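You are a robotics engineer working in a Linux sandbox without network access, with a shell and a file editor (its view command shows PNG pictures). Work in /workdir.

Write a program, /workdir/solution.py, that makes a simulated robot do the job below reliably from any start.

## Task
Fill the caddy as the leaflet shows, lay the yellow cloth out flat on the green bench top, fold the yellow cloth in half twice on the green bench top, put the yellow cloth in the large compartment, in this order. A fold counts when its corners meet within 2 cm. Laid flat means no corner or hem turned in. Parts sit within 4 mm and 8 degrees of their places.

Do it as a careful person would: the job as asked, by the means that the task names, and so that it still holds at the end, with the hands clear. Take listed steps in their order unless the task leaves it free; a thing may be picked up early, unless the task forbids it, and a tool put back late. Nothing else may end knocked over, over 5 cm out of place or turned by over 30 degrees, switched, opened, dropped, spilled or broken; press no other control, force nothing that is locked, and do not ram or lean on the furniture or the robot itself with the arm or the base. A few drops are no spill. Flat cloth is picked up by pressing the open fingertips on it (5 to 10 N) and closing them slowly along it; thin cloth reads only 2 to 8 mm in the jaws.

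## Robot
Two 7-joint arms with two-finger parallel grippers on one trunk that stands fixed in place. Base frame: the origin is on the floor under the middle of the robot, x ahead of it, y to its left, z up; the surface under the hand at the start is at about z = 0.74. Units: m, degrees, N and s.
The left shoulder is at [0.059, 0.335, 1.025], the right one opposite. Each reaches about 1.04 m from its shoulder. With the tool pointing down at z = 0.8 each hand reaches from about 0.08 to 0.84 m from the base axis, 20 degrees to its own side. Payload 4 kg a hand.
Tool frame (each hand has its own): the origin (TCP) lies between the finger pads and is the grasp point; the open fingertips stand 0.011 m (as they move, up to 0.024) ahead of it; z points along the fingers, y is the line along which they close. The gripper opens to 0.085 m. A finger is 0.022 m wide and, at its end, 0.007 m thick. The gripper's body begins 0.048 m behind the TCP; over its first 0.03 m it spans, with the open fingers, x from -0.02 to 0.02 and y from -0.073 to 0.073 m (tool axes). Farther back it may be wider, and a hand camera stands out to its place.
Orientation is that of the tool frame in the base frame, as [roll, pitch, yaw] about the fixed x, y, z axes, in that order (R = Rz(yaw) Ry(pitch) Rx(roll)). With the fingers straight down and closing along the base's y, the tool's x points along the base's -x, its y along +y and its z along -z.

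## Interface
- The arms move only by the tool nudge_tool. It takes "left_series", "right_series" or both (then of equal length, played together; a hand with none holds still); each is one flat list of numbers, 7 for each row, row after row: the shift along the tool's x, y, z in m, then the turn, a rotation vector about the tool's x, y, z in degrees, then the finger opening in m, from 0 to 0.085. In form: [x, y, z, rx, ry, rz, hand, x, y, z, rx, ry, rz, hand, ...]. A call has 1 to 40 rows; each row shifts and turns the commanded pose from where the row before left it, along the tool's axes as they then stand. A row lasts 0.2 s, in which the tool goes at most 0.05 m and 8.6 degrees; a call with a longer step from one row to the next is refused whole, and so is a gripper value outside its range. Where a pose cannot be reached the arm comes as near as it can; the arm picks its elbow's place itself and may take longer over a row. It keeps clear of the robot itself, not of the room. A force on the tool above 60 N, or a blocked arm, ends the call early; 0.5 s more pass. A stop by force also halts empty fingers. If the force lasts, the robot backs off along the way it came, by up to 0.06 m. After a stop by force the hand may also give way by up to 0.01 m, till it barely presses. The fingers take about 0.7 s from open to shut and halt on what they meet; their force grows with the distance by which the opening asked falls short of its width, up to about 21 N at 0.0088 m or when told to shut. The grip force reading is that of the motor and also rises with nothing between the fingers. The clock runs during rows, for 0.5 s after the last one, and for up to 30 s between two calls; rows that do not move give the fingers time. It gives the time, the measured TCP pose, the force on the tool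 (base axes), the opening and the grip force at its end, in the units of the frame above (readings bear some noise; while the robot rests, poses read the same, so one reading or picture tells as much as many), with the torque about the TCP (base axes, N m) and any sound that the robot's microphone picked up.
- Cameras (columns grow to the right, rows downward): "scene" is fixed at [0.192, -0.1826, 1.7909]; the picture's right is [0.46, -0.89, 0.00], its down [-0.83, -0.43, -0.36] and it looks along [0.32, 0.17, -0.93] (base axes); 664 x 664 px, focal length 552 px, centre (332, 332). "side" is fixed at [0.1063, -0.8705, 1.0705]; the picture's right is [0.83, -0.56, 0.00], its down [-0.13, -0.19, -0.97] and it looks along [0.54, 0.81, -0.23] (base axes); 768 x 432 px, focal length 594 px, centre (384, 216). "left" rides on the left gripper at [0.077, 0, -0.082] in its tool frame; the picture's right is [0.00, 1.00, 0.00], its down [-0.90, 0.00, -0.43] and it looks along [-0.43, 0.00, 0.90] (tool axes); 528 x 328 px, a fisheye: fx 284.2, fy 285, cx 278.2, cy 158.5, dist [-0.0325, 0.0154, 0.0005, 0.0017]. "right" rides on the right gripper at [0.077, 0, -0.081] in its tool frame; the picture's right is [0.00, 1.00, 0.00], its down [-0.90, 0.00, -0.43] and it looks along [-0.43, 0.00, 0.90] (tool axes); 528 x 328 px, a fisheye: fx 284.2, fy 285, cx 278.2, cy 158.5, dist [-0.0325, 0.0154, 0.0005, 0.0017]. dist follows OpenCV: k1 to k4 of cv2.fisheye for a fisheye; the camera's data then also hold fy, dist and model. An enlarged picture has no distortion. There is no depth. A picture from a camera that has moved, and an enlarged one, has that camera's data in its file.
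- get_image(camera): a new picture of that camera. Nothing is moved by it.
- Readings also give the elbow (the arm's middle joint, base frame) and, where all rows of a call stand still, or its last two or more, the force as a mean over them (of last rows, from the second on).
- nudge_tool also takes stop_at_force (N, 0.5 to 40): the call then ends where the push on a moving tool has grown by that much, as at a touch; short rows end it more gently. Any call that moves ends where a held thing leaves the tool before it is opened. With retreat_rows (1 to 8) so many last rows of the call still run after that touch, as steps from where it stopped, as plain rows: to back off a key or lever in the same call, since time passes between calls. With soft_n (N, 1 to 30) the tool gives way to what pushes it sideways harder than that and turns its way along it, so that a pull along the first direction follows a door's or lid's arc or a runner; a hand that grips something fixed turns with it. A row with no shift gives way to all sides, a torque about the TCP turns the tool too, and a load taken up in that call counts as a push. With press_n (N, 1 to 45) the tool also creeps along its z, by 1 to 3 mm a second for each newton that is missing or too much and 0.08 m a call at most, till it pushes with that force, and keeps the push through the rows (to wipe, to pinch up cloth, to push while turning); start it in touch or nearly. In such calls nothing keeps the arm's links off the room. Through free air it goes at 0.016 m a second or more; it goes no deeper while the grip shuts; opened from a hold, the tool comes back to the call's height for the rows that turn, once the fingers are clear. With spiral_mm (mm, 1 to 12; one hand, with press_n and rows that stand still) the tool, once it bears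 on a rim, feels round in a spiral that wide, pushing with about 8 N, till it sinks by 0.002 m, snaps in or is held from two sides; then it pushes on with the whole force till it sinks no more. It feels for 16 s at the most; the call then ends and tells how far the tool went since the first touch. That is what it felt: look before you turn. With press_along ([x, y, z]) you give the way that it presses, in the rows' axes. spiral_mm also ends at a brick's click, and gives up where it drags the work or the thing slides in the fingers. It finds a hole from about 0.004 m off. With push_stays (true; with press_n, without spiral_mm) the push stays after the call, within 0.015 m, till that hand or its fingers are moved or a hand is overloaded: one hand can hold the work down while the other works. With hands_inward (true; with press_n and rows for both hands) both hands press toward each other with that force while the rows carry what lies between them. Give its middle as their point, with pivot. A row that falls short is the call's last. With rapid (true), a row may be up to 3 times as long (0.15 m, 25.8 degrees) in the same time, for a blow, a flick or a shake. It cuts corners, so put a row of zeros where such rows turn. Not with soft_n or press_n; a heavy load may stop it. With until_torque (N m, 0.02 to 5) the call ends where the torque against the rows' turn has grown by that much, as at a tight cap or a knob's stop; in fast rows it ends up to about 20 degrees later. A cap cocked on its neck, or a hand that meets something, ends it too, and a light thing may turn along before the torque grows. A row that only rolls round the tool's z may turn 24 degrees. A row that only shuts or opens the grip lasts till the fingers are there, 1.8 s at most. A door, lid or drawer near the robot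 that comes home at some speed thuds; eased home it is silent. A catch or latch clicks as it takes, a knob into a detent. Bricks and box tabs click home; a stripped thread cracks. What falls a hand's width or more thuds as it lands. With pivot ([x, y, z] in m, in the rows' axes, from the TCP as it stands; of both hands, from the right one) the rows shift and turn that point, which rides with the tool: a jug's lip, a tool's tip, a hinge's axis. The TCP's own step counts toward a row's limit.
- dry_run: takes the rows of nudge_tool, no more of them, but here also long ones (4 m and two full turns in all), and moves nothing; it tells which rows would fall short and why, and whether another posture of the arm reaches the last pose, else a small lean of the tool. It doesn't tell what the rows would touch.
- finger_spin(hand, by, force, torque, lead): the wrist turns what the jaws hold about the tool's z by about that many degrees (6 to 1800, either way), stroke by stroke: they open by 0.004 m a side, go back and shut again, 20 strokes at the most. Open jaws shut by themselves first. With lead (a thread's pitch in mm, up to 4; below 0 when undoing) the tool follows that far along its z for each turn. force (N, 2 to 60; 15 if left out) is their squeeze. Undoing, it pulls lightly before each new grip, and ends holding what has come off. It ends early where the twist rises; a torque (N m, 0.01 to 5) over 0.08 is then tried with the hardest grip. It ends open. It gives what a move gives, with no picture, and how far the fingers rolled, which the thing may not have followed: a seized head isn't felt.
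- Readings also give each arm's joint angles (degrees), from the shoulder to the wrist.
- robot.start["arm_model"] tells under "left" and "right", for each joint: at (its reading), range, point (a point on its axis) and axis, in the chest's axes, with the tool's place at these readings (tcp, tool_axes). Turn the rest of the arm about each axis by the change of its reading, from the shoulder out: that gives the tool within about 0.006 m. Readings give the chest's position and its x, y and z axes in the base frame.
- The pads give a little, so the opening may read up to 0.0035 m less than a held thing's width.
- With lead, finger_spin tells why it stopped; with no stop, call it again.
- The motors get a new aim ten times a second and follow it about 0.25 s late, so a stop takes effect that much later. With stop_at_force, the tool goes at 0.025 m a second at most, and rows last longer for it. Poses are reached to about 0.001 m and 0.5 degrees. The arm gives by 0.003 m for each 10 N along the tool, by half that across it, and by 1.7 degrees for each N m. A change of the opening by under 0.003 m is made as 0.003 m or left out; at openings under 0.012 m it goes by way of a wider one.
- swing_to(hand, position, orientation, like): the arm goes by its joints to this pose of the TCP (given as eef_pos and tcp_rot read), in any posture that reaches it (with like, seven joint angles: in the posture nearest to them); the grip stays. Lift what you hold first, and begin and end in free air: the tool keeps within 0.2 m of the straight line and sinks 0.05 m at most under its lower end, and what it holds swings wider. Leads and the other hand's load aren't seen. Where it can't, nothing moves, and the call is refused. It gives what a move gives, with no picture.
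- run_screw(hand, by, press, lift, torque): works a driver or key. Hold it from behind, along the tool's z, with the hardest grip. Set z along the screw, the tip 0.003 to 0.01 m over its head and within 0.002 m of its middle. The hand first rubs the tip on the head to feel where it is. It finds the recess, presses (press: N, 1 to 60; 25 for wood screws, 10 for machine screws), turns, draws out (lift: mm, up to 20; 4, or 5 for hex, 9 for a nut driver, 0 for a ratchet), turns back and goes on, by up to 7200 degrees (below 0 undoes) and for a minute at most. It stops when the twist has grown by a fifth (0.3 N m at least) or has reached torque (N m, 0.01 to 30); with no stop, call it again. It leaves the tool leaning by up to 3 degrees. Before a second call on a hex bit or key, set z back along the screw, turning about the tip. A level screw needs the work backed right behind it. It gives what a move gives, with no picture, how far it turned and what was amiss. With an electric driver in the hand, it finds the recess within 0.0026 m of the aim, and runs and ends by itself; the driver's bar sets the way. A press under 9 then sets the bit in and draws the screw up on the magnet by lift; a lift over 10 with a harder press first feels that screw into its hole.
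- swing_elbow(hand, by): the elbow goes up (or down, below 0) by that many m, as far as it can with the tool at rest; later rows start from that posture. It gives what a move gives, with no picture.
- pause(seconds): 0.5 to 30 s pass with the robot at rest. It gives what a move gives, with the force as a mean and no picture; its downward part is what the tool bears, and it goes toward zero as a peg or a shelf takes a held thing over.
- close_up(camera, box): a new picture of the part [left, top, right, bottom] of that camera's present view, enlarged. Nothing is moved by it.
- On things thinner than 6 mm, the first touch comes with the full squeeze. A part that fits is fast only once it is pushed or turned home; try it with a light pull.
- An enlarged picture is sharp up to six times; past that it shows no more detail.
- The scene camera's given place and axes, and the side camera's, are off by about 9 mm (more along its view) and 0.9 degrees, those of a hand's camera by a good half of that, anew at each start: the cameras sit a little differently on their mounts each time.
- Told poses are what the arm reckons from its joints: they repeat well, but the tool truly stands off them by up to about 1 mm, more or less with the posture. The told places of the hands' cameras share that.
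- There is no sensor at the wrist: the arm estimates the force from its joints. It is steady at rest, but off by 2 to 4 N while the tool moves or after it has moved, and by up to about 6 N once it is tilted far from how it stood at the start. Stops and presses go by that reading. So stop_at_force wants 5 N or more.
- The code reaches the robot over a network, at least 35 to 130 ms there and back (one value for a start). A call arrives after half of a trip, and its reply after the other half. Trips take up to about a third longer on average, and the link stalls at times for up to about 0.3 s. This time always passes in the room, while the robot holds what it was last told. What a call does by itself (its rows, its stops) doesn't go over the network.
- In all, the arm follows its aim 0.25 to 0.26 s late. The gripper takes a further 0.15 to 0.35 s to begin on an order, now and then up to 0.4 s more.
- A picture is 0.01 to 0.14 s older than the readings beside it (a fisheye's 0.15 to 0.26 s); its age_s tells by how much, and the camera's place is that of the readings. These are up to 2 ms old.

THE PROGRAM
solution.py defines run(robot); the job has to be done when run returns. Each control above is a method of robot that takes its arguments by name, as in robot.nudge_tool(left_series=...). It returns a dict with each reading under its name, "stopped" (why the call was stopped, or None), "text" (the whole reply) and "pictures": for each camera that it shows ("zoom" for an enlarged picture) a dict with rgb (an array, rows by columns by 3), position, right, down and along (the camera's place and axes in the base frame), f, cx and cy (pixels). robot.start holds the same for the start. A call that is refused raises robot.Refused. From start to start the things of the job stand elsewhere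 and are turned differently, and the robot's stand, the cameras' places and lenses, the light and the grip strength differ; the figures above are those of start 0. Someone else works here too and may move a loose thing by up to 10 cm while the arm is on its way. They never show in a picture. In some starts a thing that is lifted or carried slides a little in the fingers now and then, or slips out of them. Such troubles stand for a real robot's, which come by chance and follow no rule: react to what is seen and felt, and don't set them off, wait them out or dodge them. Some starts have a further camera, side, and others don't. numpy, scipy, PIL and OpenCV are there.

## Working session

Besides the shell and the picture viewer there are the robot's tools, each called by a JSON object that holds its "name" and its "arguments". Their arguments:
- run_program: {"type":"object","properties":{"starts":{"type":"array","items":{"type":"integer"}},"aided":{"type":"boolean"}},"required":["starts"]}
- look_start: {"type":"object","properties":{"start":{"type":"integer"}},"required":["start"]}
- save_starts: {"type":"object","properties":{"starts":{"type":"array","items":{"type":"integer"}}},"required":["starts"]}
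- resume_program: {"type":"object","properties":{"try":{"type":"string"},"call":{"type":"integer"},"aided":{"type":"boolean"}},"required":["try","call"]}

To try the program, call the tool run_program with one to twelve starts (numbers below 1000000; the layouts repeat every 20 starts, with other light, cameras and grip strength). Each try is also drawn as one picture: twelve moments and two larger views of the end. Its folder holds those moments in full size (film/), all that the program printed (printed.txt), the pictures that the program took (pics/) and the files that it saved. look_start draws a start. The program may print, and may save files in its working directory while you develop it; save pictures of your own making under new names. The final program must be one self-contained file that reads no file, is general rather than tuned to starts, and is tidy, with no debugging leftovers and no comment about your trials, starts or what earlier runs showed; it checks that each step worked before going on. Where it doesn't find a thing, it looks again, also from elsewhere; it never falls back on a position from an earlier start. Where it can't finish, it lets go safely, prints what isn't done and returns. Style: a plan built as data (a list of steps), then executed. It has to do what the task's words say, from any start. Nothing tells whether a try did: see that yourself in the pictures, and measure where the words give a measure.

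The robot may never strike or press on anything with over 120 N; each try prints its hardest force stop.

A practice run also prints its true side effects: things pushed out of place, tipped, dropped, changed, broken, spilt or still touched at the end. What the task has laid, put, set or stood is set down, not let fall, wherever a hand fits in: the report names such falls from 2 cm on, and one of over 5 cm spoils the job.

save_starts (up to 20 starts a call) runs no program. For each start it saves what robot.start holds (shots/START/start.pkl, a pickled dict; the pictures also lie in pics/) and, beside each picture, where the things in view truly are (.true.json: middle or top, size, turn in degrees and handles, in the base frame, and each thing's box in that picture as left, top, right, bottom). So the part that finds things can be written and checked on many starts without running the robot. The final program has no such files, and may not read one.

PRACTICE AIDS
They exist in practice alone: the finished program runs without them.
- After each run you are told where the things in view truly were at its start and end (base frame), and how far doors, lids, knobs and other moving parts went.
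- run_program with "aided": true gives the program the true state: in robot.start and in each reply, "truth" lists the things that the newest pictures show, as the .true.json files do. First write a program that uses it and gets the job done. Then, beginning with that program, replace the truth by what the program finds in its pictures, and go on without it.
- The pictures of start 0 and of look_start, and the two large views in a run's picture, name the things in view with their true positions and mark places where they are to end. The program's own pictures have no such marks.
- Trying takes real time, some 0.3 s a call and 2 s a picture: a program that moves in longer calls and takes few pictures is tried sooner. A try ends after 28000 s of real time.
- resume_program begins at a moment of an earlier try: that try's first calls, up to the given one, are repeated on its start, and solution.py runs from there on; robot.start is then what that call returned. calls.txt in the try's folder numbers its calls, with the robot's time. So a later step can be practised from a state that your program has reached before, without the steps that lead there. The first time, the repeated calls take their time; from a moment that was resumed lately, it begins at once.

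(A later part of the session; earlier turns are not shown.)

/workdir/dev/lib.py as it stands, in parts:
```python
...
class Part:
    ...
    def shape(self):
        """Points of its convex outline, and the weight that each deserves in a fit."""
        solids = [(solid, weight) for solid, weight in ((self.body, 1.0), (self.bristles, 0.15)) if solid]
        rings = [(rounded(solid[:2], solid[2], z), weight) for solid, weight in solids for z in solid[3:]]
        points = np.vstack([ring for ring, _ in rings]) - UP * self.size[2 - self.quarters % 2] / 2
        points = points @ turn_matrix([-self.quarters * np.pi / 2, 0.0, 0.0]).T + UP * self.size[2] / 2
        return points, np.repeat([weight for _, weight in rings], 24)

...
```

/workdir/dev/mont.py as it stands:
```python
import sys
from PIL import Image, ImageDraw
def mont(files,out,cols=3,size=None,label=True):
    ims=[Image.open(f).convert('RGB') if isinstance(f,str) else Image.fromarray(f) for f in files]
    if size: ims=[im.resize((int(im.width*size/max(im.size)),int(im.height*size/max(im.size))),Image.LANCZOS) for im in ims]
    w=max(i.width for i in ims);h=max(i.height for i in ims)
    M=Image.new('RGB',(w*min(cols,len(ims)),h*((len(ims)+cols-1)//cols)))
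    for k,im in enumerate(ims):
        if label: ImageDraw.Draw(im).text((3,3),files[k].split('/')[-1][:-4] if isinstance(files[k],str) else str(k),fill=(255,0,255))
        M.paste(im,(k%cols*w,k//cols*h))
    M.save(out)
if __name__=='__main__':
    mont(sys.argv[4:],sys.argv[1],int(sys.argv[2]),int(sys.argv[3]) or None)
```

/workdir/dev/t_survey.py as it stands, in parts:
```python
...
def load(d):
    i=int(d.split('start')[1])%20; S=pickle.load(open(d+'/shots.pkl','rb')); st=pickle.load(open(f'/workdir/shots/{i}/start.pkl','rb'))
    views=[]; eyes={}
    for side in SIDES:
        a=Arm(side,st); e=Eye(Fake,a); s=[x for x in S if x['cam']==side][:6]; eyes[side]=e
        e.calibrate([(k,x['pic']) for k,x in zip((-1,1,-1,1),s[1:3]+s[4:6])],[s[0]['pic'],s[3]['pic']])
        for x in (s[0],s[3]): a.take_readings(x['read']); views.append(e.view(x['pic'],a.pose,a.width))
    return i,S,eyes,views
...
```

View /workdir/my/a.png

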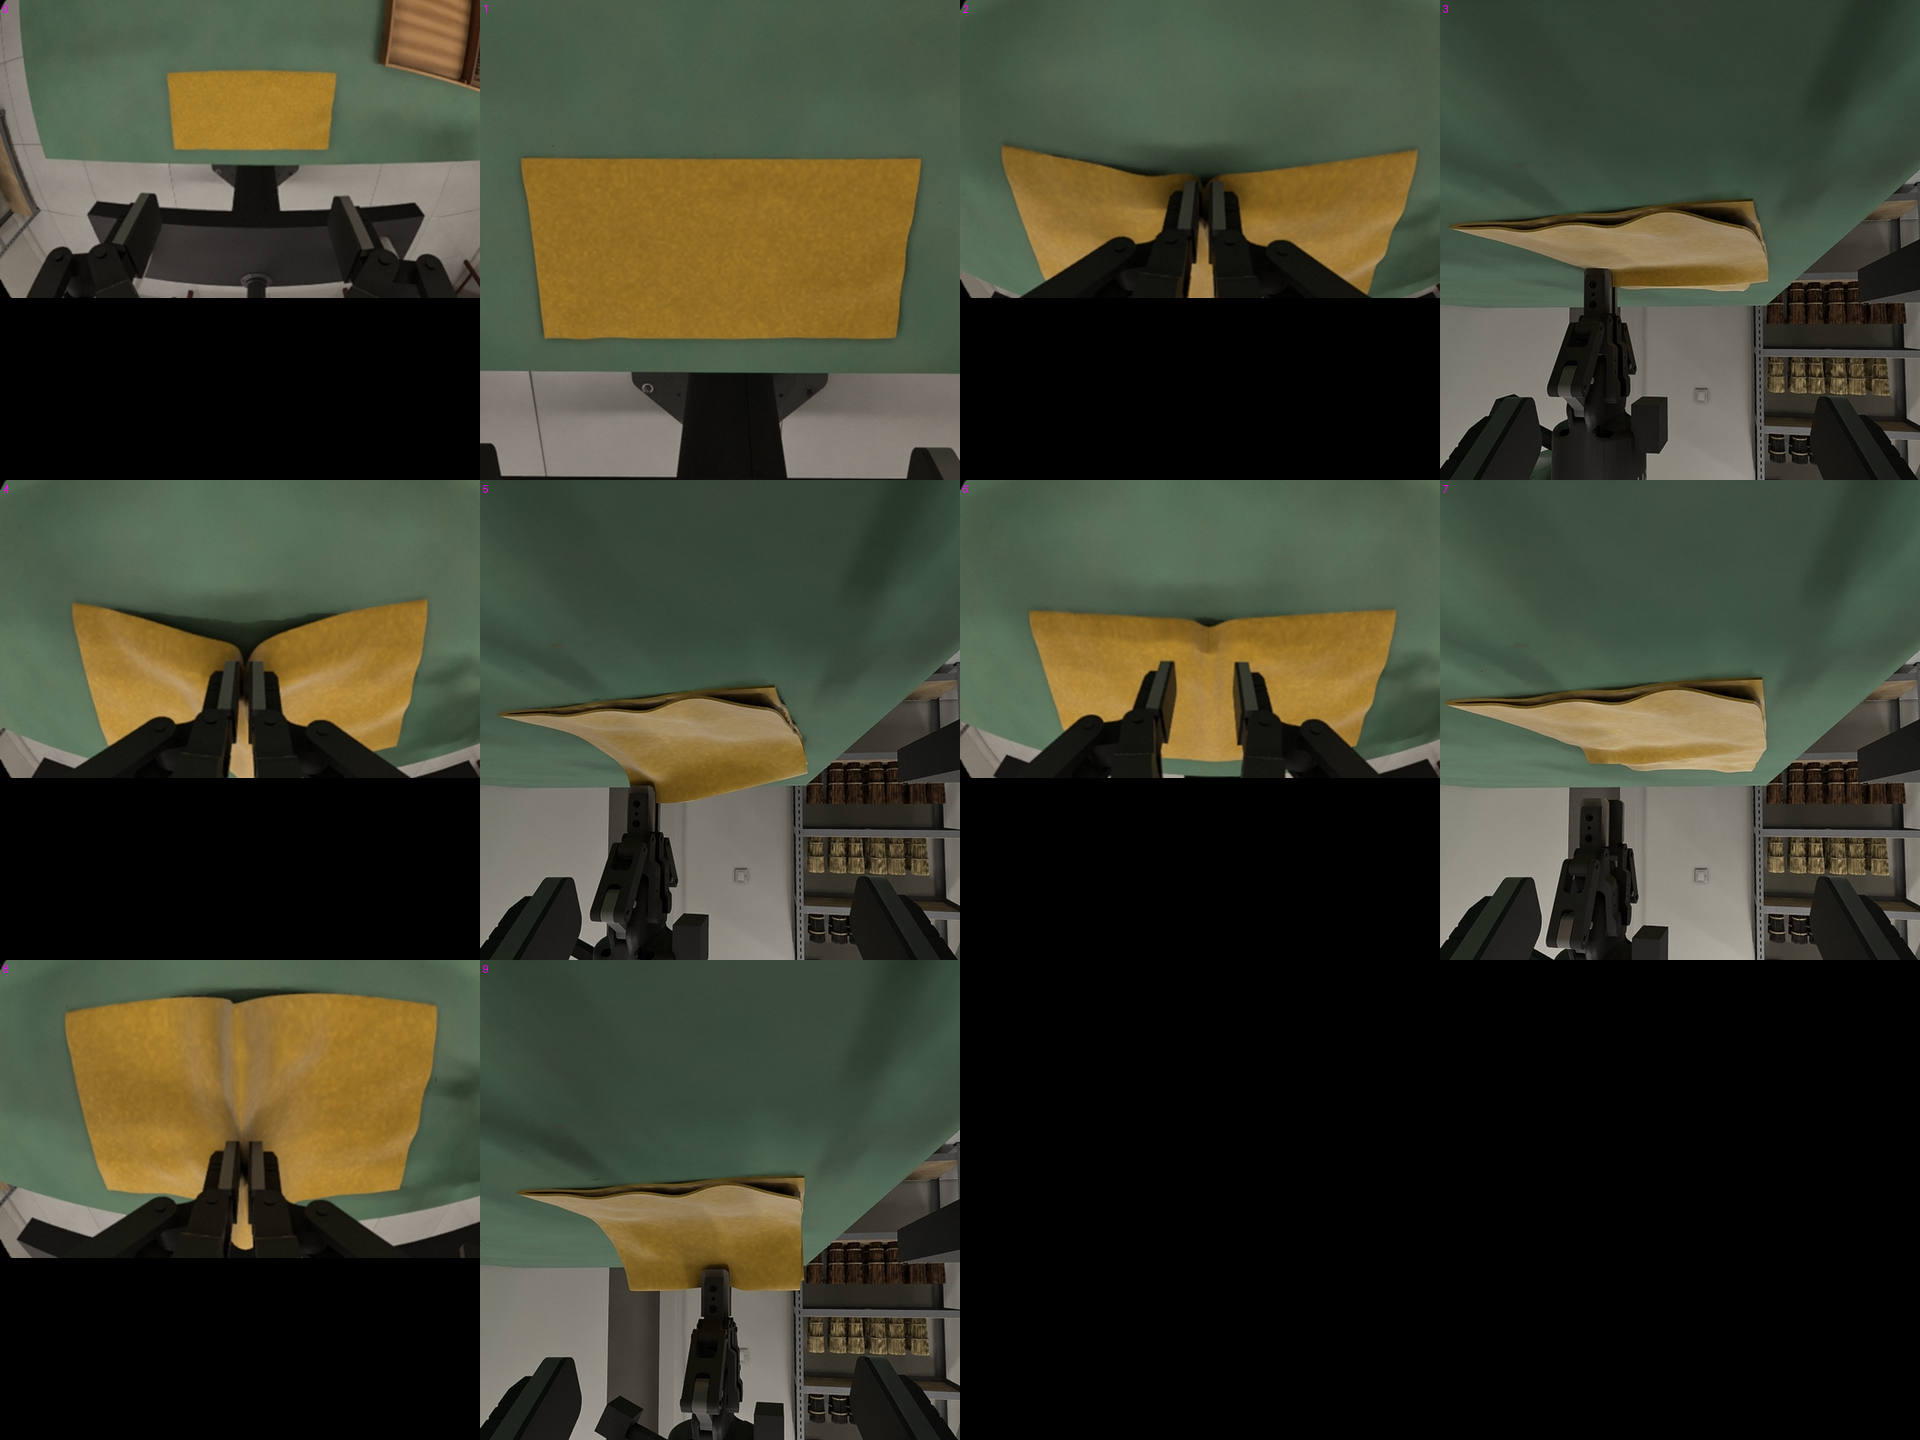

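```bash
cd /workdir; grep -n "" runs/120_start119/log.txt | sed -n 30,75p | cut -c1-220; cat dev/src/55_handling.py dev/src/58_retrieving.py
```

```text
30:[206] picked dauber right 0 0.0316 0.89 [1.3 0.2] ([-0.4, -0.3], 0)
31:[214] hover ([0.3, -0.3], 0.27) in hand [0.5, 0.5, 1.3, 6] -6 -0.0
32:[224] foot 5.2 left 1.4 [ 2.1  -1.84  6.13] [-0.0, -0.2, 1.4, 0]
33:[231] SEATED dauber rise 0.5 [0.4 0.1] 0 0 caddy ([1.1, 0.2], 0.27)
34:[231] STEP put the red tin in its place 120
35:[236] caddy ([1.8, 0.3], 0.22)
36:[241] examine red tin 1.0 ([0.1, 0.5], 0) ([1.0, 2.5], 0)
37:[243] pre red tin 1.0 [ 0.2 -0.1] ([-0.6, 0.4], 0)
38:[251] picked red tin right 0 0.0356 1.0 [0.8 0.1] ([-1.5, -0.2], 0)
39:[254]   ! 134 nudge_tool stopped in row 11 (right hand): the held thing left the tool; the commanded pose is now the measured one {}
40:[254] LOST 0.0
41:[254]  right pos [0.4851 0.0236 0.8318] h -70.9 err [0. 0. 0.] F [-0.3  0.1  0.3] w 0.0 q [ 26.  48. -24.  80.  21.  57.  54.]
42:[254] {'name': 'red wax tin', 'centre': [0.486, 0.078, 0.752], 'size': [0.036, 0.036, 0.024], 'yaw': -119.0, 'tilt': 0, 'foot_top_z': [0.74, 0.764]}
43:[257] MISHAP red tin it slipped out of the fingers
44:[262] caddy ([1.7, 0.3], 0.26)
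45:[262] REC in caddy? 0.56 -0.025 ([457.7, 377.7], 0)
46:[262] REC move 0.0 0.0 [0.48 0.  ] 240
47:[273] REC take right 0 0.0 0.039 0.07 short 0.0
48:[276] MISHAP red tin the fingers did not get hold of it
49:[281] caddy ([1.4, 0.2], 0.23)
50:[281] REC in caddy? 0.51 -0.017 ([469.1, -375.8], 0)
51:[281] REC move 0.0 0.0 [0.48 0.  ] 240
52:[292] REC take right 0 0.0 0.039 0.07 short 0.0
53:[296] MISHAP red tin the fingers did not get hold of it
54:[302] caddy ([1.5, 0.1], 0.24)
55:[302] REC in caddy? 0.54 -0.021 ([383.0, -460.9], 0)
56:[302] REC move 0.0 0.0 [0.48 0.  ] 240
57:[313] REC take right 0 0.0 0.039 0.07 short 0.0
58:[316] MISHAP red tin the fingers did not get hold of it
59:[321] caddy ([1.5, 0.4], 0.23)
60:[321] REC in caddy? 0.45 -0.04 ([537.6, 224.6], 0)
61:[321] REC move 0.0 0.0 [0.48 0.  ] 240
62:[332] REC take right 0 0.0 0.039 0.07 short 0.001
63:[335] MISHAP red tin the fingers did not get hold of it
64:[340] caddy ([1.4, 0.3], 0.22)
65:[340] REC in caddy? 0.49 -0.021 ([380.9, -460.9], 0)
66:[340] REC move 0.0 0.0 [0.48 0.  ] 240
67:[352] REC take right 0 0.0 0.039 0.07 short 0.001
68:[355] MISHAP red tin the fingers did not get hold of it
69:[360] caddy ([1.4, 0.2], 0.22)
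70:[360] REC in caddy? 0.53 -0.039 ([512.3, 280.4], 0)
71:[360] REC move 0.0 0.0 [0.48 0.  ] 240
72:[371] REC take right 0 0.0 0.039 0.07 short 0.001
73:[374] MISHAP red tin the fingers did not get hold of it
74:[380] caddy ([1.8, 0.3], 0.24)
75:[380] REC in caddy? 0.54 -0.023 ([459.9, 379.6], 0)
# ---------------------------------------------------------------- handling parts

@dataclass(frozen=True)
class Grasp:
    """How a hand holds a part: pitched about the closing line, and `shift` off its middle toward the camera."""
    arm: Arm
    part: Part
    pitch: float
    shift: float

    def pose(self, spot, foot, roll=0.0):
        """The tool's pose for the part at a Spot that is turned like the hand's heading; `roll` tips it toward -y."""
        tips = [-self.shift, 0.0, self.part.tips + 0.008 * abs(toward(self.pitch)[1])]
        upright = with_tips_at(tips, 0.0, lean_toward((1.0, 0.0), self.pitch), self.part.gauge)
        turn = spin(spot.yaw) @ turn_matrix(np.radians([roll, 0.0, 0.0]))
        foot += abs(toward(roll)[1]) * self.part.size[1] / 2
        return Pose.from_axes(at_height(spot.xy, foot) + turn @ upright.pos, turn @ upright.axes)

    def centred(self, middle, heading, roll):
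        """The tool's pose that has the part's middle at a point."""
        pose = self.pose(Spot(np.zeros(2), heading), 0.0, roll)
        return replace(pose, pos=middle - pose.axes @ self.solid(UP * self.part.size[2] / 2))

    def strain(self, spot, roll):
        """The wrist's angle when it stands the part at a Spot, or None if it cannot."""
        postures = [self.arm.posture(self.pose(spot, BENCH + height, roll)) for height in (0.0, 0.07)]
        return None if any(joints is None for joints in postures) else float(np.degrees(postures[0][6]))

    def ways(self, spot, step, rolls=(0,)):
        """The turns of a Spot, `step` apart, at which it works, each with its roll and its wrist angle."""
        turned = [replace(spot, yaw=spot.yaw + turn) for turn in range(0, 360, step)]
        return [(way, roll, strain) for way in turned for roll in rolls if (strain := self.strain(way, roll)) is not None]

    def least_roll(self, spot, roll):
        """How much of a roll has to stay for the arm to reach a Spot."""
        return next((roll * share for share in (0.0, 0.3, 0.6) if self.strain(spot, roll * share) is not None), roll)

    def solid(self, points):
        """Points of the held part in the tool's frame."""
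        pose = self.pose(Spot(np.zeros(2)), 0.0)
        return (points - pose.pos) @ pose.axes

    def fingers(self, spot, near, far):
        """Points of the ground under the fingers, between these distances from the part's middle line."""
        sides = np.outer((1, -1), np.linspace(near, far, 6)).ravel()
        return spot.place(block(np.array([-0.011, 0.0, 0.011]) - self.shift, sides, [0.0]))

    @property
    def firm(self):
        """Whether the opening tells that the part is between the fingers."""
        slack = 0.0025 + 0.06 * self.part.gauge + self.part.doubt
        return self.arm.width > 0.005 and abs(self.arm.width - self.part.gauge) < slack


class Handler:
    """Grips, carries and sets down parts."""

    PITCHES = (0, 7, -7, 14, -14, 22, -22)

    def __init__(self, place):
        self.place, self.rig, self.bench = place, place.rig, place.bench

    def free_spots(self, part):
        """Spots on the open bench with room for a part and for fingers, those between the arms first."""
        near = np.array([0.48, 0.0])
        grid = block(np.arange(-0.3, 0.31, 0.03), np.arange(-0.39, 0.4, 0.03), [0.0])[:, :2] + near
        outline = block(np.linspace(-0.5, 0.5, 7) * part.size[0], np.array([-0.5, 0.5]) * part.size[1], [0.0])
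        spots = []
        for yaw in (0,) if part.round else (0, 45, 90, 135):
            points = grid[:, None] + Spot(np.zeros(2), yaw).place(outline[:, :2])
            room = np.minimum(self.bench.room(points, but=part), self.bench.inset(points)).min(1)
            spots += [(length(xy - near) - 4 * min(gap, 0.06), Spot(xy, yaw)) for xy, gap in zip(grid, room) if gap > 0.03]
        return [spot for _, spot in sorted(spots, key=lambda pair: pair[0])[:40]]

    def clasp(self, grasp):
        self.rig.grip({grasp.arm: min(grasp.part.size[1], grasp.arm.opening)}, 2)
        self.rig.grip({grasp.arm: 0.0})
        return grasp.firm

    def check_hold(self, grasp):
        if not grasp.firm:
            log('LOST',grasp.arm.width); show(grasp.arm); self.rig.robot.get_image(camera='scene'); log(tr(grasp.part))
            if grasp.arm.width < 0.001:
                self.place.withdraw(grasp.arm)
            raise Mishap("it slipped out of the fingers")

    def carry(self, grasp, spot, roll=0.0):
        """Carries the held part to just over a Spot."""
        arm = grasp.arm
        line = np.linspace(arm.aim.pos[:2], spot.xy, 20)
        height = 0.085 if self.bench.cloth.gap(line).min() < grasp.part.size[0] / 2 + 0.04 else 0.056
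        goal = grasp.pose(spot, BENCH + 0.056, roll)
        level = grasp.pose(spot, BENCH + 0.056, grasp.least_roll(spot, roll))
        stopped = self.rig.travel(arm, level, level.pos[2] + height - 0.056, speed=0.12)
        self.check_hold(grasp)
        stopped = stopped or self.rig.go(arm, goal, speed=0.12, still=2)
        self.check_hold(grasp)
        if stopped:
            raise Mishap("the hand did not get through with it")

    def set_down(self, grasp, spot, roll=0.0):
        arm, pose = grasp.arm, grasp.pose(spot, BENCH, roll)
        self.carry(grasp, spot, roll)
        self.rig.feel(arm, pose.shifted(-0.002 * UP), pose.pos[2])
        self.rig.bear_down(arm, [arm.aim] * (5 + int(grasp.part.doubt / 0.003)), 6)
        log('set',grasp.part.name,round((arm.pose.pos[2]-pose.pos[2])*1000,1),arm.force,arm.width)
        self.check_hold(grasp)
        self.place.withdraw(arm)
class Retriever(Handler):
    """Finds a part that has gone astray and stands it upright on the open bench."""

    def __init__(self, place):
        super().__init__(place)
        self.noted = None

    def retrieve(self, part, last):
        """Leaves the part among the bench's spots; `last` is the Spot where it was last seen, if any."""
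        for spot in self.whereabouts(part, last):
            for _ in range(5):
                found = self.inspect(part, spot)
                if found is None:
                    break
                lie, spot, share = found
                if lie is part and share > 0.65:
                    self.bench.spots[part] = spot
                    return
                spot = self.right(part, lie, spot)
        raise Mishap("it is not in sight")

    # ---- finding

    def whereabouts(self, part, last):
        """Spots on the bench at which the part may be."""
        if last is not None:
            yield last
        if (spot := self.in_caddy(part)) is not None:
            yield self.clear_away(part, spot, CADDY_FLOOR)
        for shift in ((0.0, 0.0), (-0.06, 0.03)):
            views = self.place.survey(shift, but=part)
            for outline in self.bench.strays(views, self.bench.top.xy, self.bench.reach, 0.0025)[:4]:
                yield bounding(outline)[0]

    def chart_caddy(self):
        view = self.place.sight_caddy()
        return self.bench.caddy, Chart([view], CADDY_TOP, self.bench.caddy.xy, 0.27, 0.0015)

    def note_caddy(self):
        """Keeps a picture of the caddy, against which a part that falls into it will show."""
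        self.noted = self.chart_caddy()

    def in_caddy(self, part):
        """The Spot of a part that has come to lie in or on the caddy since that was noted, or None."""
        (was, before), (caddy, now) = self.noted, self.chart_caddy()
        points = was.place(caddy.local(now.points))
        change = np.dstack([before.read(old, points) - new for old, new in zip(before.tones(1.0), now.tones(1.0))])
        change = np.clip(length(change / (0.08, 0.08, 0.25)) - 0.5, 0.0, 1.0)
        change *= now.seen & (before.read(before.seen, points) > 0.99) & ~is_green(now) & ~is_yellow(now)
        change *= caddy.gap(now.points, CADDY_SIZE) < part.size[0] / 2
        score, spot = now.best_fit(change, -0.5 * change, (part.size[0] - 0.008, 0.022), (0.012, 0.026), 6)
        log('REC in caddy?',round(score,2),round(float(caddy.gap(spot.xy,CADDY_SIZE)),3),off(part,spot)); CHANGES.append(change)
        return spot if score > 0.3 and caddy.gap(spot.xy, CADDY_SIZE) < 0.012 else None

    def inspect(self, part, spot):
        """Looks from close by; returns the part as it lies, its Spot and the share of its outline that fits, or None."""
        target, distance = at_height(spot.xy, BENCH + 0.02), 0.2 + 0.4 * part.size[0]
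        arm = self.rig.left if spot.xy[1] > 0 else self.rig.right
        for _ in range(2):
            view = self.place.look_at(arm, target, distance, arm.sign * 100 + wrap(spot.yaw - arm.sign * 100, 180))
            guesses = [bounding(outline)[0] for outline in self.bench.strays([view], spot.xy, 0.2, 0.0015)[:3]]
            if not guesses:
                return None
            lie, spot, share, likeness = max((make_out(view, part, guess) for guess in guesses),
                                             key=lambda option: option[2] + 2 * option[3])
            log('REC inspect',lie.quarters,round(share,2),round(float(likeness),2),off(part,spot),tr(part) and tr(part)['tilt'])
            if length(spot.xy - target[:2]) < 0.04:
                break
            target = at_height(spot.xy, target[2])
        return (lie, spot, share) if share + 2 * likeness > 1.3 else None

    # ---- righting

    def right(self, part, lie, spot):
        """Brings a part one step nearer to standing on the open bench; returns the Spot where it is left."""
        if lie is part or (self.bench.room(spot.place(lie.shape[0])).min() < 0.008 and lie.quarters == 2):
            return self.clear_away(part, spot, BENCH)
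        if part is DIVIDER:
            return self.stand_divider(lie, spot)
        return self.move(lie, spot, BENCH, nod=-68) if lie.round else self.move(lie, spot, BENCH, roll=50)

    def clear_away(self, part, spot, floor):
        """Takes a part, whichever way it lies, to the open bench."""
        lie = part.fallen(2 if part.round else 1)
        return self.move(replace(lie, doubt=0.03), spot, floor)

    def takes(self, lie, spot, floor, shifts):
        """Ways to grip a part with the fingertips above the things next to it, the best first: (Grasp, Spot, opening)."""
        options = []
        for arm, pitch, shift in itertools.product(self.place.arms, self.PITCHES, shifts):
            grasp = Grasp(arm, lie, pitch, shift)
            for (way, _, strain), spare in itertools.product(grasp.ways(spot, 30 if lie.round else 180), (0.034, 0.014)):
                ground = self.bench.height(grasp.fingers(way, lie.size[1] / 2, (lie.size[1] + spare) / 2 + 0.008))
                tips = max(lie.tips, BENCH + ground.max() + 0.001 - floor)
                cost = 3000 * (tips - lie.tips) + abs(pitch) + 150 * abs(shift - shifts[0]) - 300 * spare + abs(strain) / 50
                options.append((cost, replace(grasp, part=replace(lie, tips=tips)), way, lie.size[1] + spare))
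        return [option[1:] for option in sorted(options, key=lambda option: option[0])]

    def landing(self, grasp, spots, roll=0.0):
        """The first of these Spots on which a grasp can set its part down, or None."""
        for spot in spots:
            for way, _, _ in sorted(grasp.ways(spot, 30 if grasp.part.round else 180, (roll,)), key=lambda way: abs(way[2])):
                pose = grasp.pose(way, BENCH, roll)
                hand = pose.pos[:2] - np.outer((0.05, 0.1, 0.25), pose.axes[:2, 2])
                if self.bench.room(hand[:2]).min() > 0.04 and hand[2, 0] > 0.27:
                    return way
        return None

    def take(self, grasp, spot, floor, opening):
        arm, pose = grasp.arm, grasp.pose(spot, floor)
        self.place.park(self.rig.other(arm))
        self.place.reach(arm, grasp.pose(spot, floor + 0.07), opening=opening, still=2)
        if self.rig.feel(arm, pose, pose.pos[2]):
            self.rig.go(arm, arm.aim.shifted((fingertip(grasp.part.gauge) - fingertip(opening)) * UP))
        log('REC take',arm.side,grasp.pitch,grasp.shift,round(grasp.part.tips,3),opening,'short',round(arm.pose.pos[2]-pose.pos[2],3))
        if not self.clasp(grasp):
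            raise Mishap("the fingers did not get hold of it")
        log('  width',arm.width)

    def move(self, lie, spot, floor, roll=0.0, nod=0.0):
        """Sets a part down on the open bench, rolled toward its foot or nodding so far that it drops on that side."""
        spots = self.free_spots(lie)
        shifts = (0.0,) if lie.size[0] < 0.1 else np.array([0.0, 0.2, -0.2]) * lie.size[0]
        for grasp, way, opening in self.takes(lie, spot, floor, shifts)[:30]:
            tipped, tilt = replace(grasp, pitch=grasp.pitch + nod), roll * np.sign(toward(way.yaw - spot.yaw)[0])
            if (goal := self.landing(tipped, spots, tilt)) is not None:
                log('REC move',roll,nod,goal.xy,goal.yaw)
                self.take(grasp, way, floor, opening)
                self.set_down(tipped, goal, tilt)
                return goal
        raise Trouble(f"no hand can take the {lie.name} up where it lies")

    def stand_divider(self, lie, spot):
        """Takes the flat divider by its edges and passes it to the other hand, which takes it by its faces."""
        spots = self.free_spots(DIVIDER)
        for giver, way, opening in self.takes(lie, spot, BENCH, (0.06,))[:12]:
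            taker = Grasp(self.rig.other(giver.arm), DIVIDER, 0, 0.04)
            goal = self.landing(taker, spots)
            for x, heading in itertools.product((0.42, 0.38, 0.46), (0, 180)):
                middle, roll = np.array([x, 0.0, BENCH + 0.1]), -45 * giver.arm.sign * toward(heading)[0]
                giving, taking = giver.centred(middle, heading, roll), taker.centred(middle, heading + 180, roll)
                ready = taking.shifted(-0.06 * taking.axes[:, 2])
                if goal and all(arm.posture(pose) is not None
                                for arm, pose in ((giver.arm, giving), (taker.arm, taking), (taker.arm, ready))):
                    log('REC hand over',giver.arm.side,x,heading)
                    self.take(giver, way, BENCH, opening)
                    self.pass_on(giver, giving, taker, (ready, taking))
                    self.set_down(taker, goal)
                    return goal
        raise Trouble("the hands cannot stand the divider up")

    def pass_on(self, giver, giving, taker, approach):
        self.rig.travel(giver.arm, giving, giving.pos[2], speed=0.12)
        self.check_hold(giver)
        self.place.reach(taker.arm, approach[0], opening=0.036)
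        stopped = self.rig.go(taker.arm, approach[1], speed=0.05, still=2)
        log('  taker',stopped,taker.arm.force); self.rig.robot.get_image(camera='scene')
        if stopped or not self.clasp(taker):
            self.place.withdraw(taker.arm)
            self.place.park(taker.arm)
            raise Mishap("the other hand did not get hold of it")
        self.place.withdraw(giver.arm)
        self.place.park(giver.arm)
```

```bash
cd /workdir; cat dev/src/60_filling.py
```

```text
# ---------------------------------------------------------------- filling the caddy

@dataclass(frozen=True)
class Transfer:
    grasp: Grasp
    source: Spot
    goal: Spot
    roll: float
    seats: bool
    cost: float


class Filler(Handler):
    """Takes parts from the bench to their places in the caddy."""

    RELAY_COST = 10
    GOES = 14

    def __init__(self, place):
        super().__init__(place)
        self.retriever = Retriever(place)

    def fit(self, part):
        self.retriever.note_caddy()
        last = None
        for _ in range(self.GOES):
            try:
                if part not in self.bench.spots:
                    self.retriever.retrieve(part, last)
                if self.attempt(part):
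                    self.bench.seated.append(part)
                    return
            except Mishap as mishap:
                print(f"{part.name}: {mishap}")
                log('MISHAP',part.name,mishap)
                self.place.put_down()
                last = self.bench.spots.pop(part, None)
        raise Trouble(f"the {part.name} does not get into its place")

    def attempt(self, part):
        """Moves a part to its seat or to where the other hand can take it; tells whether it is seated."""
        transfer = self.plan(part)
        arm = transfer.grasp.arm
        self.examine(arm, part, transfer.source.yaw)
        transfer = self.plan(part)
        if transfer.grasp.arm is not arm:
            return False
        grasp = self.pick(transfer.grasp, transfer.source)
        if not transfer.seats:
            self.stand(grasp, transfer.goal)
            return False
        seat = self.sight_seat(grasp, transfer)
        if seat is None:
            self.stand(grasp, transfer.source)
            self.place.sight_caddy()
            return False
        if not self.insert(grasp, seat, transfer.roll):
            log('MISHAP did not go home')
            self.rig.go(arm, arm.aim.shifted(0.03 * UP), speed=0.06)
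            self.stand(grasp, transfer.source)
            return False
        return True

    def examine(self, arm, part, heading):
        """Measures from close by where a part stands."""
        for _ in range(3):
            guess = self.bench.spots[part]
            view = self.place.look_at(arm, at_height(guess.xy, BENCH + 0.02), 0.17 + 0.4 * part.size[0], heading)
            spot = self.bench.search([view], part, guess.xy, 0.2, 0.0015)
            if spot is None:
                raise Mishap("it is not where it was")
            fitted, share = fit_part(view, part, spot)
            self.bench.spots[part] = fitted if share > 0.6 else spot
            log('examine',part.name,round(share,2),off(part,fitted),off(part,spot))
            if share > 0.6 and length(spot.xy - guess.xy) < 0.04:
                return
        raise Mishap("it does not stand as it should")

    # ---- planning

    def finger_room(self, grasp, spot):
        side = grasp.part.size[1] / 2 + 0.015
        return float(self.bench.room(grasp.fingers(spot, side, side + 0.012), but=grasp.part).min())

    def transfer(self, arm, part, source, goal, seats):
        """The easiest way for an arm to take a part from one Spot to another, or None."""
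        step = 30 if part.round else 180
        shifts = (0.035, 0.06) if part is DIVIDER else (0.0,) if part.round else (0.0, 0.03)
        rolls = (0,) if not seats else (12, -12) if part is DIVIDER else (6, -6, 9, -9)
        best = None
        for pitch, shift in itertools.product(self.PITCHES, shifts):
            grasp, base = Grasp(arm, part, pitch, shift), abs(pitch) + 150 * (shift - shifts[0])
            goals = grasp.ways(goal, 180 if seats else step, rolls) if not best or base < best.cost else []
            goals = [(end, roll, last, abs(grasp.least_roll(end, roll))) for end, roll, last in goals]
            for start, _, first in grasp.ways(source, step) if goals else []:
                cramped = 1200 * np.clip(0.012 - self.finger_room(grasp, start), 0.0, 0.03)
                for end, roll, last, slant in goals:
                    cost = base + cramped + abs(roll) / 10 + slant * (30 if part is DIVIDER else 2.5)
                    cost += (abs(first - last) + abs(first) / 2) / 100
                    if not best or cost < best.cost:
                        best = Transfer(grasp, start, end, roll, seats, cost)
        return best

    def plan(self, part):
        """A Transfer to the part's seat, or else to a Spot from which one is possible."""
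        source, seat = self.bench.spots[part], part.seat_in(self.bench.caddy)
        arms = sorted(self.place.arms, key=lambda arm: length(arm.shoulder[:2] - seat.xy))
        options = [way for arm in arms if (way := self.transfer(arm, part, source, seat, True))]
        if all(way.cost > self.RELAY_COST for way in options):
            relays = (self.relay(arms, part, source, spot, seat) for spot in self.free_spots(part))
            options += itertools.islice(filter(None, relays), 3)
        if not options:
            raise Trouble(f"no hand can bring the {part.name} to its place")
        return min(options, key=lambda way: way.cost)

    def relay(self, arms, part, source, spot, seat):
        """The first of two Transfers that seat a part by way of a Spot, with the cost of both, or None."""
        second = self.transfer(arms[0], part, spot, seat, True)
        firsts = [way for arm in arms if second and (way := self.transfer(arm, part, source, spot, False))]
        first = min(firsts, key=lambda way: way.cost, default=None)
        return first and replace(first, cost=first.cost + second.cost + self.RELAY_COST)

    # ---- handling

    def pick(self, grasp, spot):
        """Grips a part where it stands; returns the grasp as it turned out."""
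        arm, part, pose = grasp.arm, grasp.part, grasp.pose(spot, BENCH)
        spare = np.clip(2 * self.finger_room(grasp, spot) + 0.02, 0.012, 0.03)
        above = pose.shifted((part.size[2] - part.tips + 0.015) * UP)
        self.place.reach(arm, above, opening=part.size[1] + spare, still=3)
        found, share = fit_part(self.place.eyes[arm].look(), part, spot, (20, 10, 4))
        log('pre',part.name,round(share,2),(spot.local(found.xy)*1000).round(1),off(part,found))
        if share < 0.35 or length(found.xy - spot.xy) > 0.006:
            raise Mishap("it is not where it was")
        blocked = self.rig.feel(arm, pose, pose.pos[2])
        if not blocked or arm.pose.pos[2] < pose.pos[2] + 0.003:
            self.rig.trim(arm, pose)
            if self.clasp(grasp):
                hand = Spot(spot.xy + (arm.pose.pos - pose.pos)[:2], spot.yaw)
                found, share = fit_part(self.place.eyes[arm].look(), part, hand, (14, 8, 4))
                log('picked',part.name,arm.side,grasp.pitch,arm.width,round(share,2),(hand.local(found.xy)*1000).round(1),off(part,found))
                del self.bench.spots[part]
                return replace(grasp, shift=grasp.shift + (hand.local(found.xy)[0] if share > 0.4 else 0.0))
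        self.place.withdraw(arm)
        raise Mishap("the fingers did not get hold of it")

    def stand(self, grasp, spot):
        self.set_down(grasp, spot)
        self.bench.spots[grasp.part] = spot

    def sight_seat(self, grasp, transfer):
        """Carries the part over its seat and looks at the caddy; returns the seat as it lies now, or None."""
        arm, views = grasp.arm, []
        self.carry(grasp, transfer.goal, transfer.roll)
        over = arm.aim
        for pose in (over.shifted(at_height(shift * toward(over.heading), 0.0)) for shift in (0.0, 0.04, -0.04)):
            if views and not arm.can_run([pose]):
                continue
            if views:
                self.rig.go(arm, pose, speed=0.1, still=2)
            views.append(self.place.eyes[arm].look(None, [grasp.solid(grasp.part.shape[0])]))
            caddy = fit_caddy(views, self.bench.caddy, (16, 8, 6, 3, 2))
            log('hover',caddy and offc(caddy), 'in hand',inhand(grasp),transfer.roll,grasp.least_roll(transfer.goal,transfer.roll))
            if caddy is not None:
                self.bench.caddy, seat = caddy, grasp.part.seat_in(caddy)
                return replace(seat, yaw=transfer.goal.yaw + wrap(seat.yaw - transfer.goal.yaw, 180))
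        return None

    def insert(self, grasp, seat, roll):
        """Dips the part's low edge into the seat, slides it against the seat's side and rights it there.

        Returns whether it is home; if not, it is in the hand.
        """
        arm, part = grasp.arm, grasp.part
        side, last = np.sign(roll), grasp.least_roll(seat, roll)
        home = grasp.pose(seat, CADDY_FLOOR, last)

        def pose(x, y, tilt, foot):
            return grasp.pose(replace(seat, xy=seat.place([x, side * y])), foot, tilt)

        sweep = 0.0 if part.round else 0.0025
        entry = pose(sweep, 0.0025, roll, CADDY_FLOOR)
        self.rig.go(arm, entry.at(arm.aim.pos[2]), speed=0.05)
        self.rig.feel(arm, entry.shifted((part.rim - 0.004) * UP), entry.pos[2] + part.rim)
        self.check_hold(grasp)
        foot = CADDY_FLOOR + arm.pose.pos[2] - entry.pos[2]
        rows = (0, 2, 7, 9, 15, 21, 24, 30)
        course = np.array([(sweep, 0.0025, roll), (sweep, 0.0025, roll), (-sweep, 0.0025, roll), (0, 0.0025, roll),
                           (0, -0.0028, roll), (0, -0.002, last), (0, 0, last), (0, 0, last)])
        steps = np.array([np.interp(range(rows[-1]), rows, values) for values in course.T]).T
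        self.rig.bear_down(arm, [pose(*step, foot) for step in steps], 6)
        if arm.pose.pos[2] > home.pos[2] + 0.0015:
            self.rig.bear_down(arm, [arm.aim] * 8, 9)
        log('foot',round((foot-CADDY_FLOOR)*1000,1),'left',round((arm.pose.pos[2]-home.pos[2])*1000,1),arm.force,inhand(grasp))
        self.check_hold(grasp)
        if arm.pose.pos[2] > home.pos[2] + 0.009:
            return False
        rise = self.feel_top(grasp, home)
        self.rig.robot.get_image(camera=arm.side)
        t=tr(part); c=truth('wooden caddy'); log('SEATED',part.name,'rise',round(rise*1000,1),t and ((Spot(np.array(c['centre'][:2]),c['yaw']).local(t['centre'])-part.seat[:2])*1000).round(1),t and round((t['centre'][2]-part.size[2]/2-CADDY_FLOOR)*1000),t and t.get('tilt'),'caddy',offc(self.bench.caddy))
        if abs(rise) < 0.0025:
            return True
        self.rig.grip({arm: part.size[1] + 0.012})
        self.rig.feel(arm, home.shifted(rise * UP), home.pos[2] + rise)
        self.clasp(grasp)
        self.check_hold(grasp)
        return False

    def feel_top(self, grasp, home):
        """Lets go and taps the part's top with the shut fingers; returns how far above its place that is."""
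        arm, part = grasp.arm, grasp.part
        tap = home.shifted((part.size[2] - part.tips + fingertip(0.0) - fingertip(part.gauge)) * UP)
        self.rig.grip({arm: arm.width + 0.007}, 2)
        self.rig.go(arm, tap.shifted(0.018 * UP), speed=0.08)
        self.rig.grip({arm: 0.0})
        self.rig.feel(arm, tap.shifted(-0.005 * UP), tap.pos[2])
        rise = arm.pose.pos[2] - tap.pos[2]
        self.rig.go(arm, tap.shifted(0.02 * UP), speed=0.08)
        return rise
```

```bash
cd /workdir/dev; python3 - <<'E'
import pickle,numpy as np
from mont import mont
ch=pickle.load(open('../runs/120_start119/changes.pkl','rb'))
sh=pickle.load(open('../runs/120_start119/shots.pkl','rb'))
ims=[np.uint8(np.dstack([c]*3)*255) for c in ch[:2]]
for s in sh:
    if 120<=s['n']<=160: print(s['n'],s['cam'],s['pic']['rgb'].shape)
ims+=[s['pic']['rgb'] for s in sh if 120<=s['n']<=150 and s['cam']=='right' and s['pic']['rgb'].shape[0]==328][:4]
mont(ims,'/workdir/my/a.png',3,600)
E
```

```text
120 right (328, 528, 3)
122 right (328, 528, 3)
124 right (528, 528, 3)
126 right (528, 528, 3)
133 right (528, 528, 3)
135 scene (664, 664, 3)
139 right (328, 528, 3)
145 right (328, 528, 3)
151 right (328, 528, 3)
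157 right (328, 528, 3)
```

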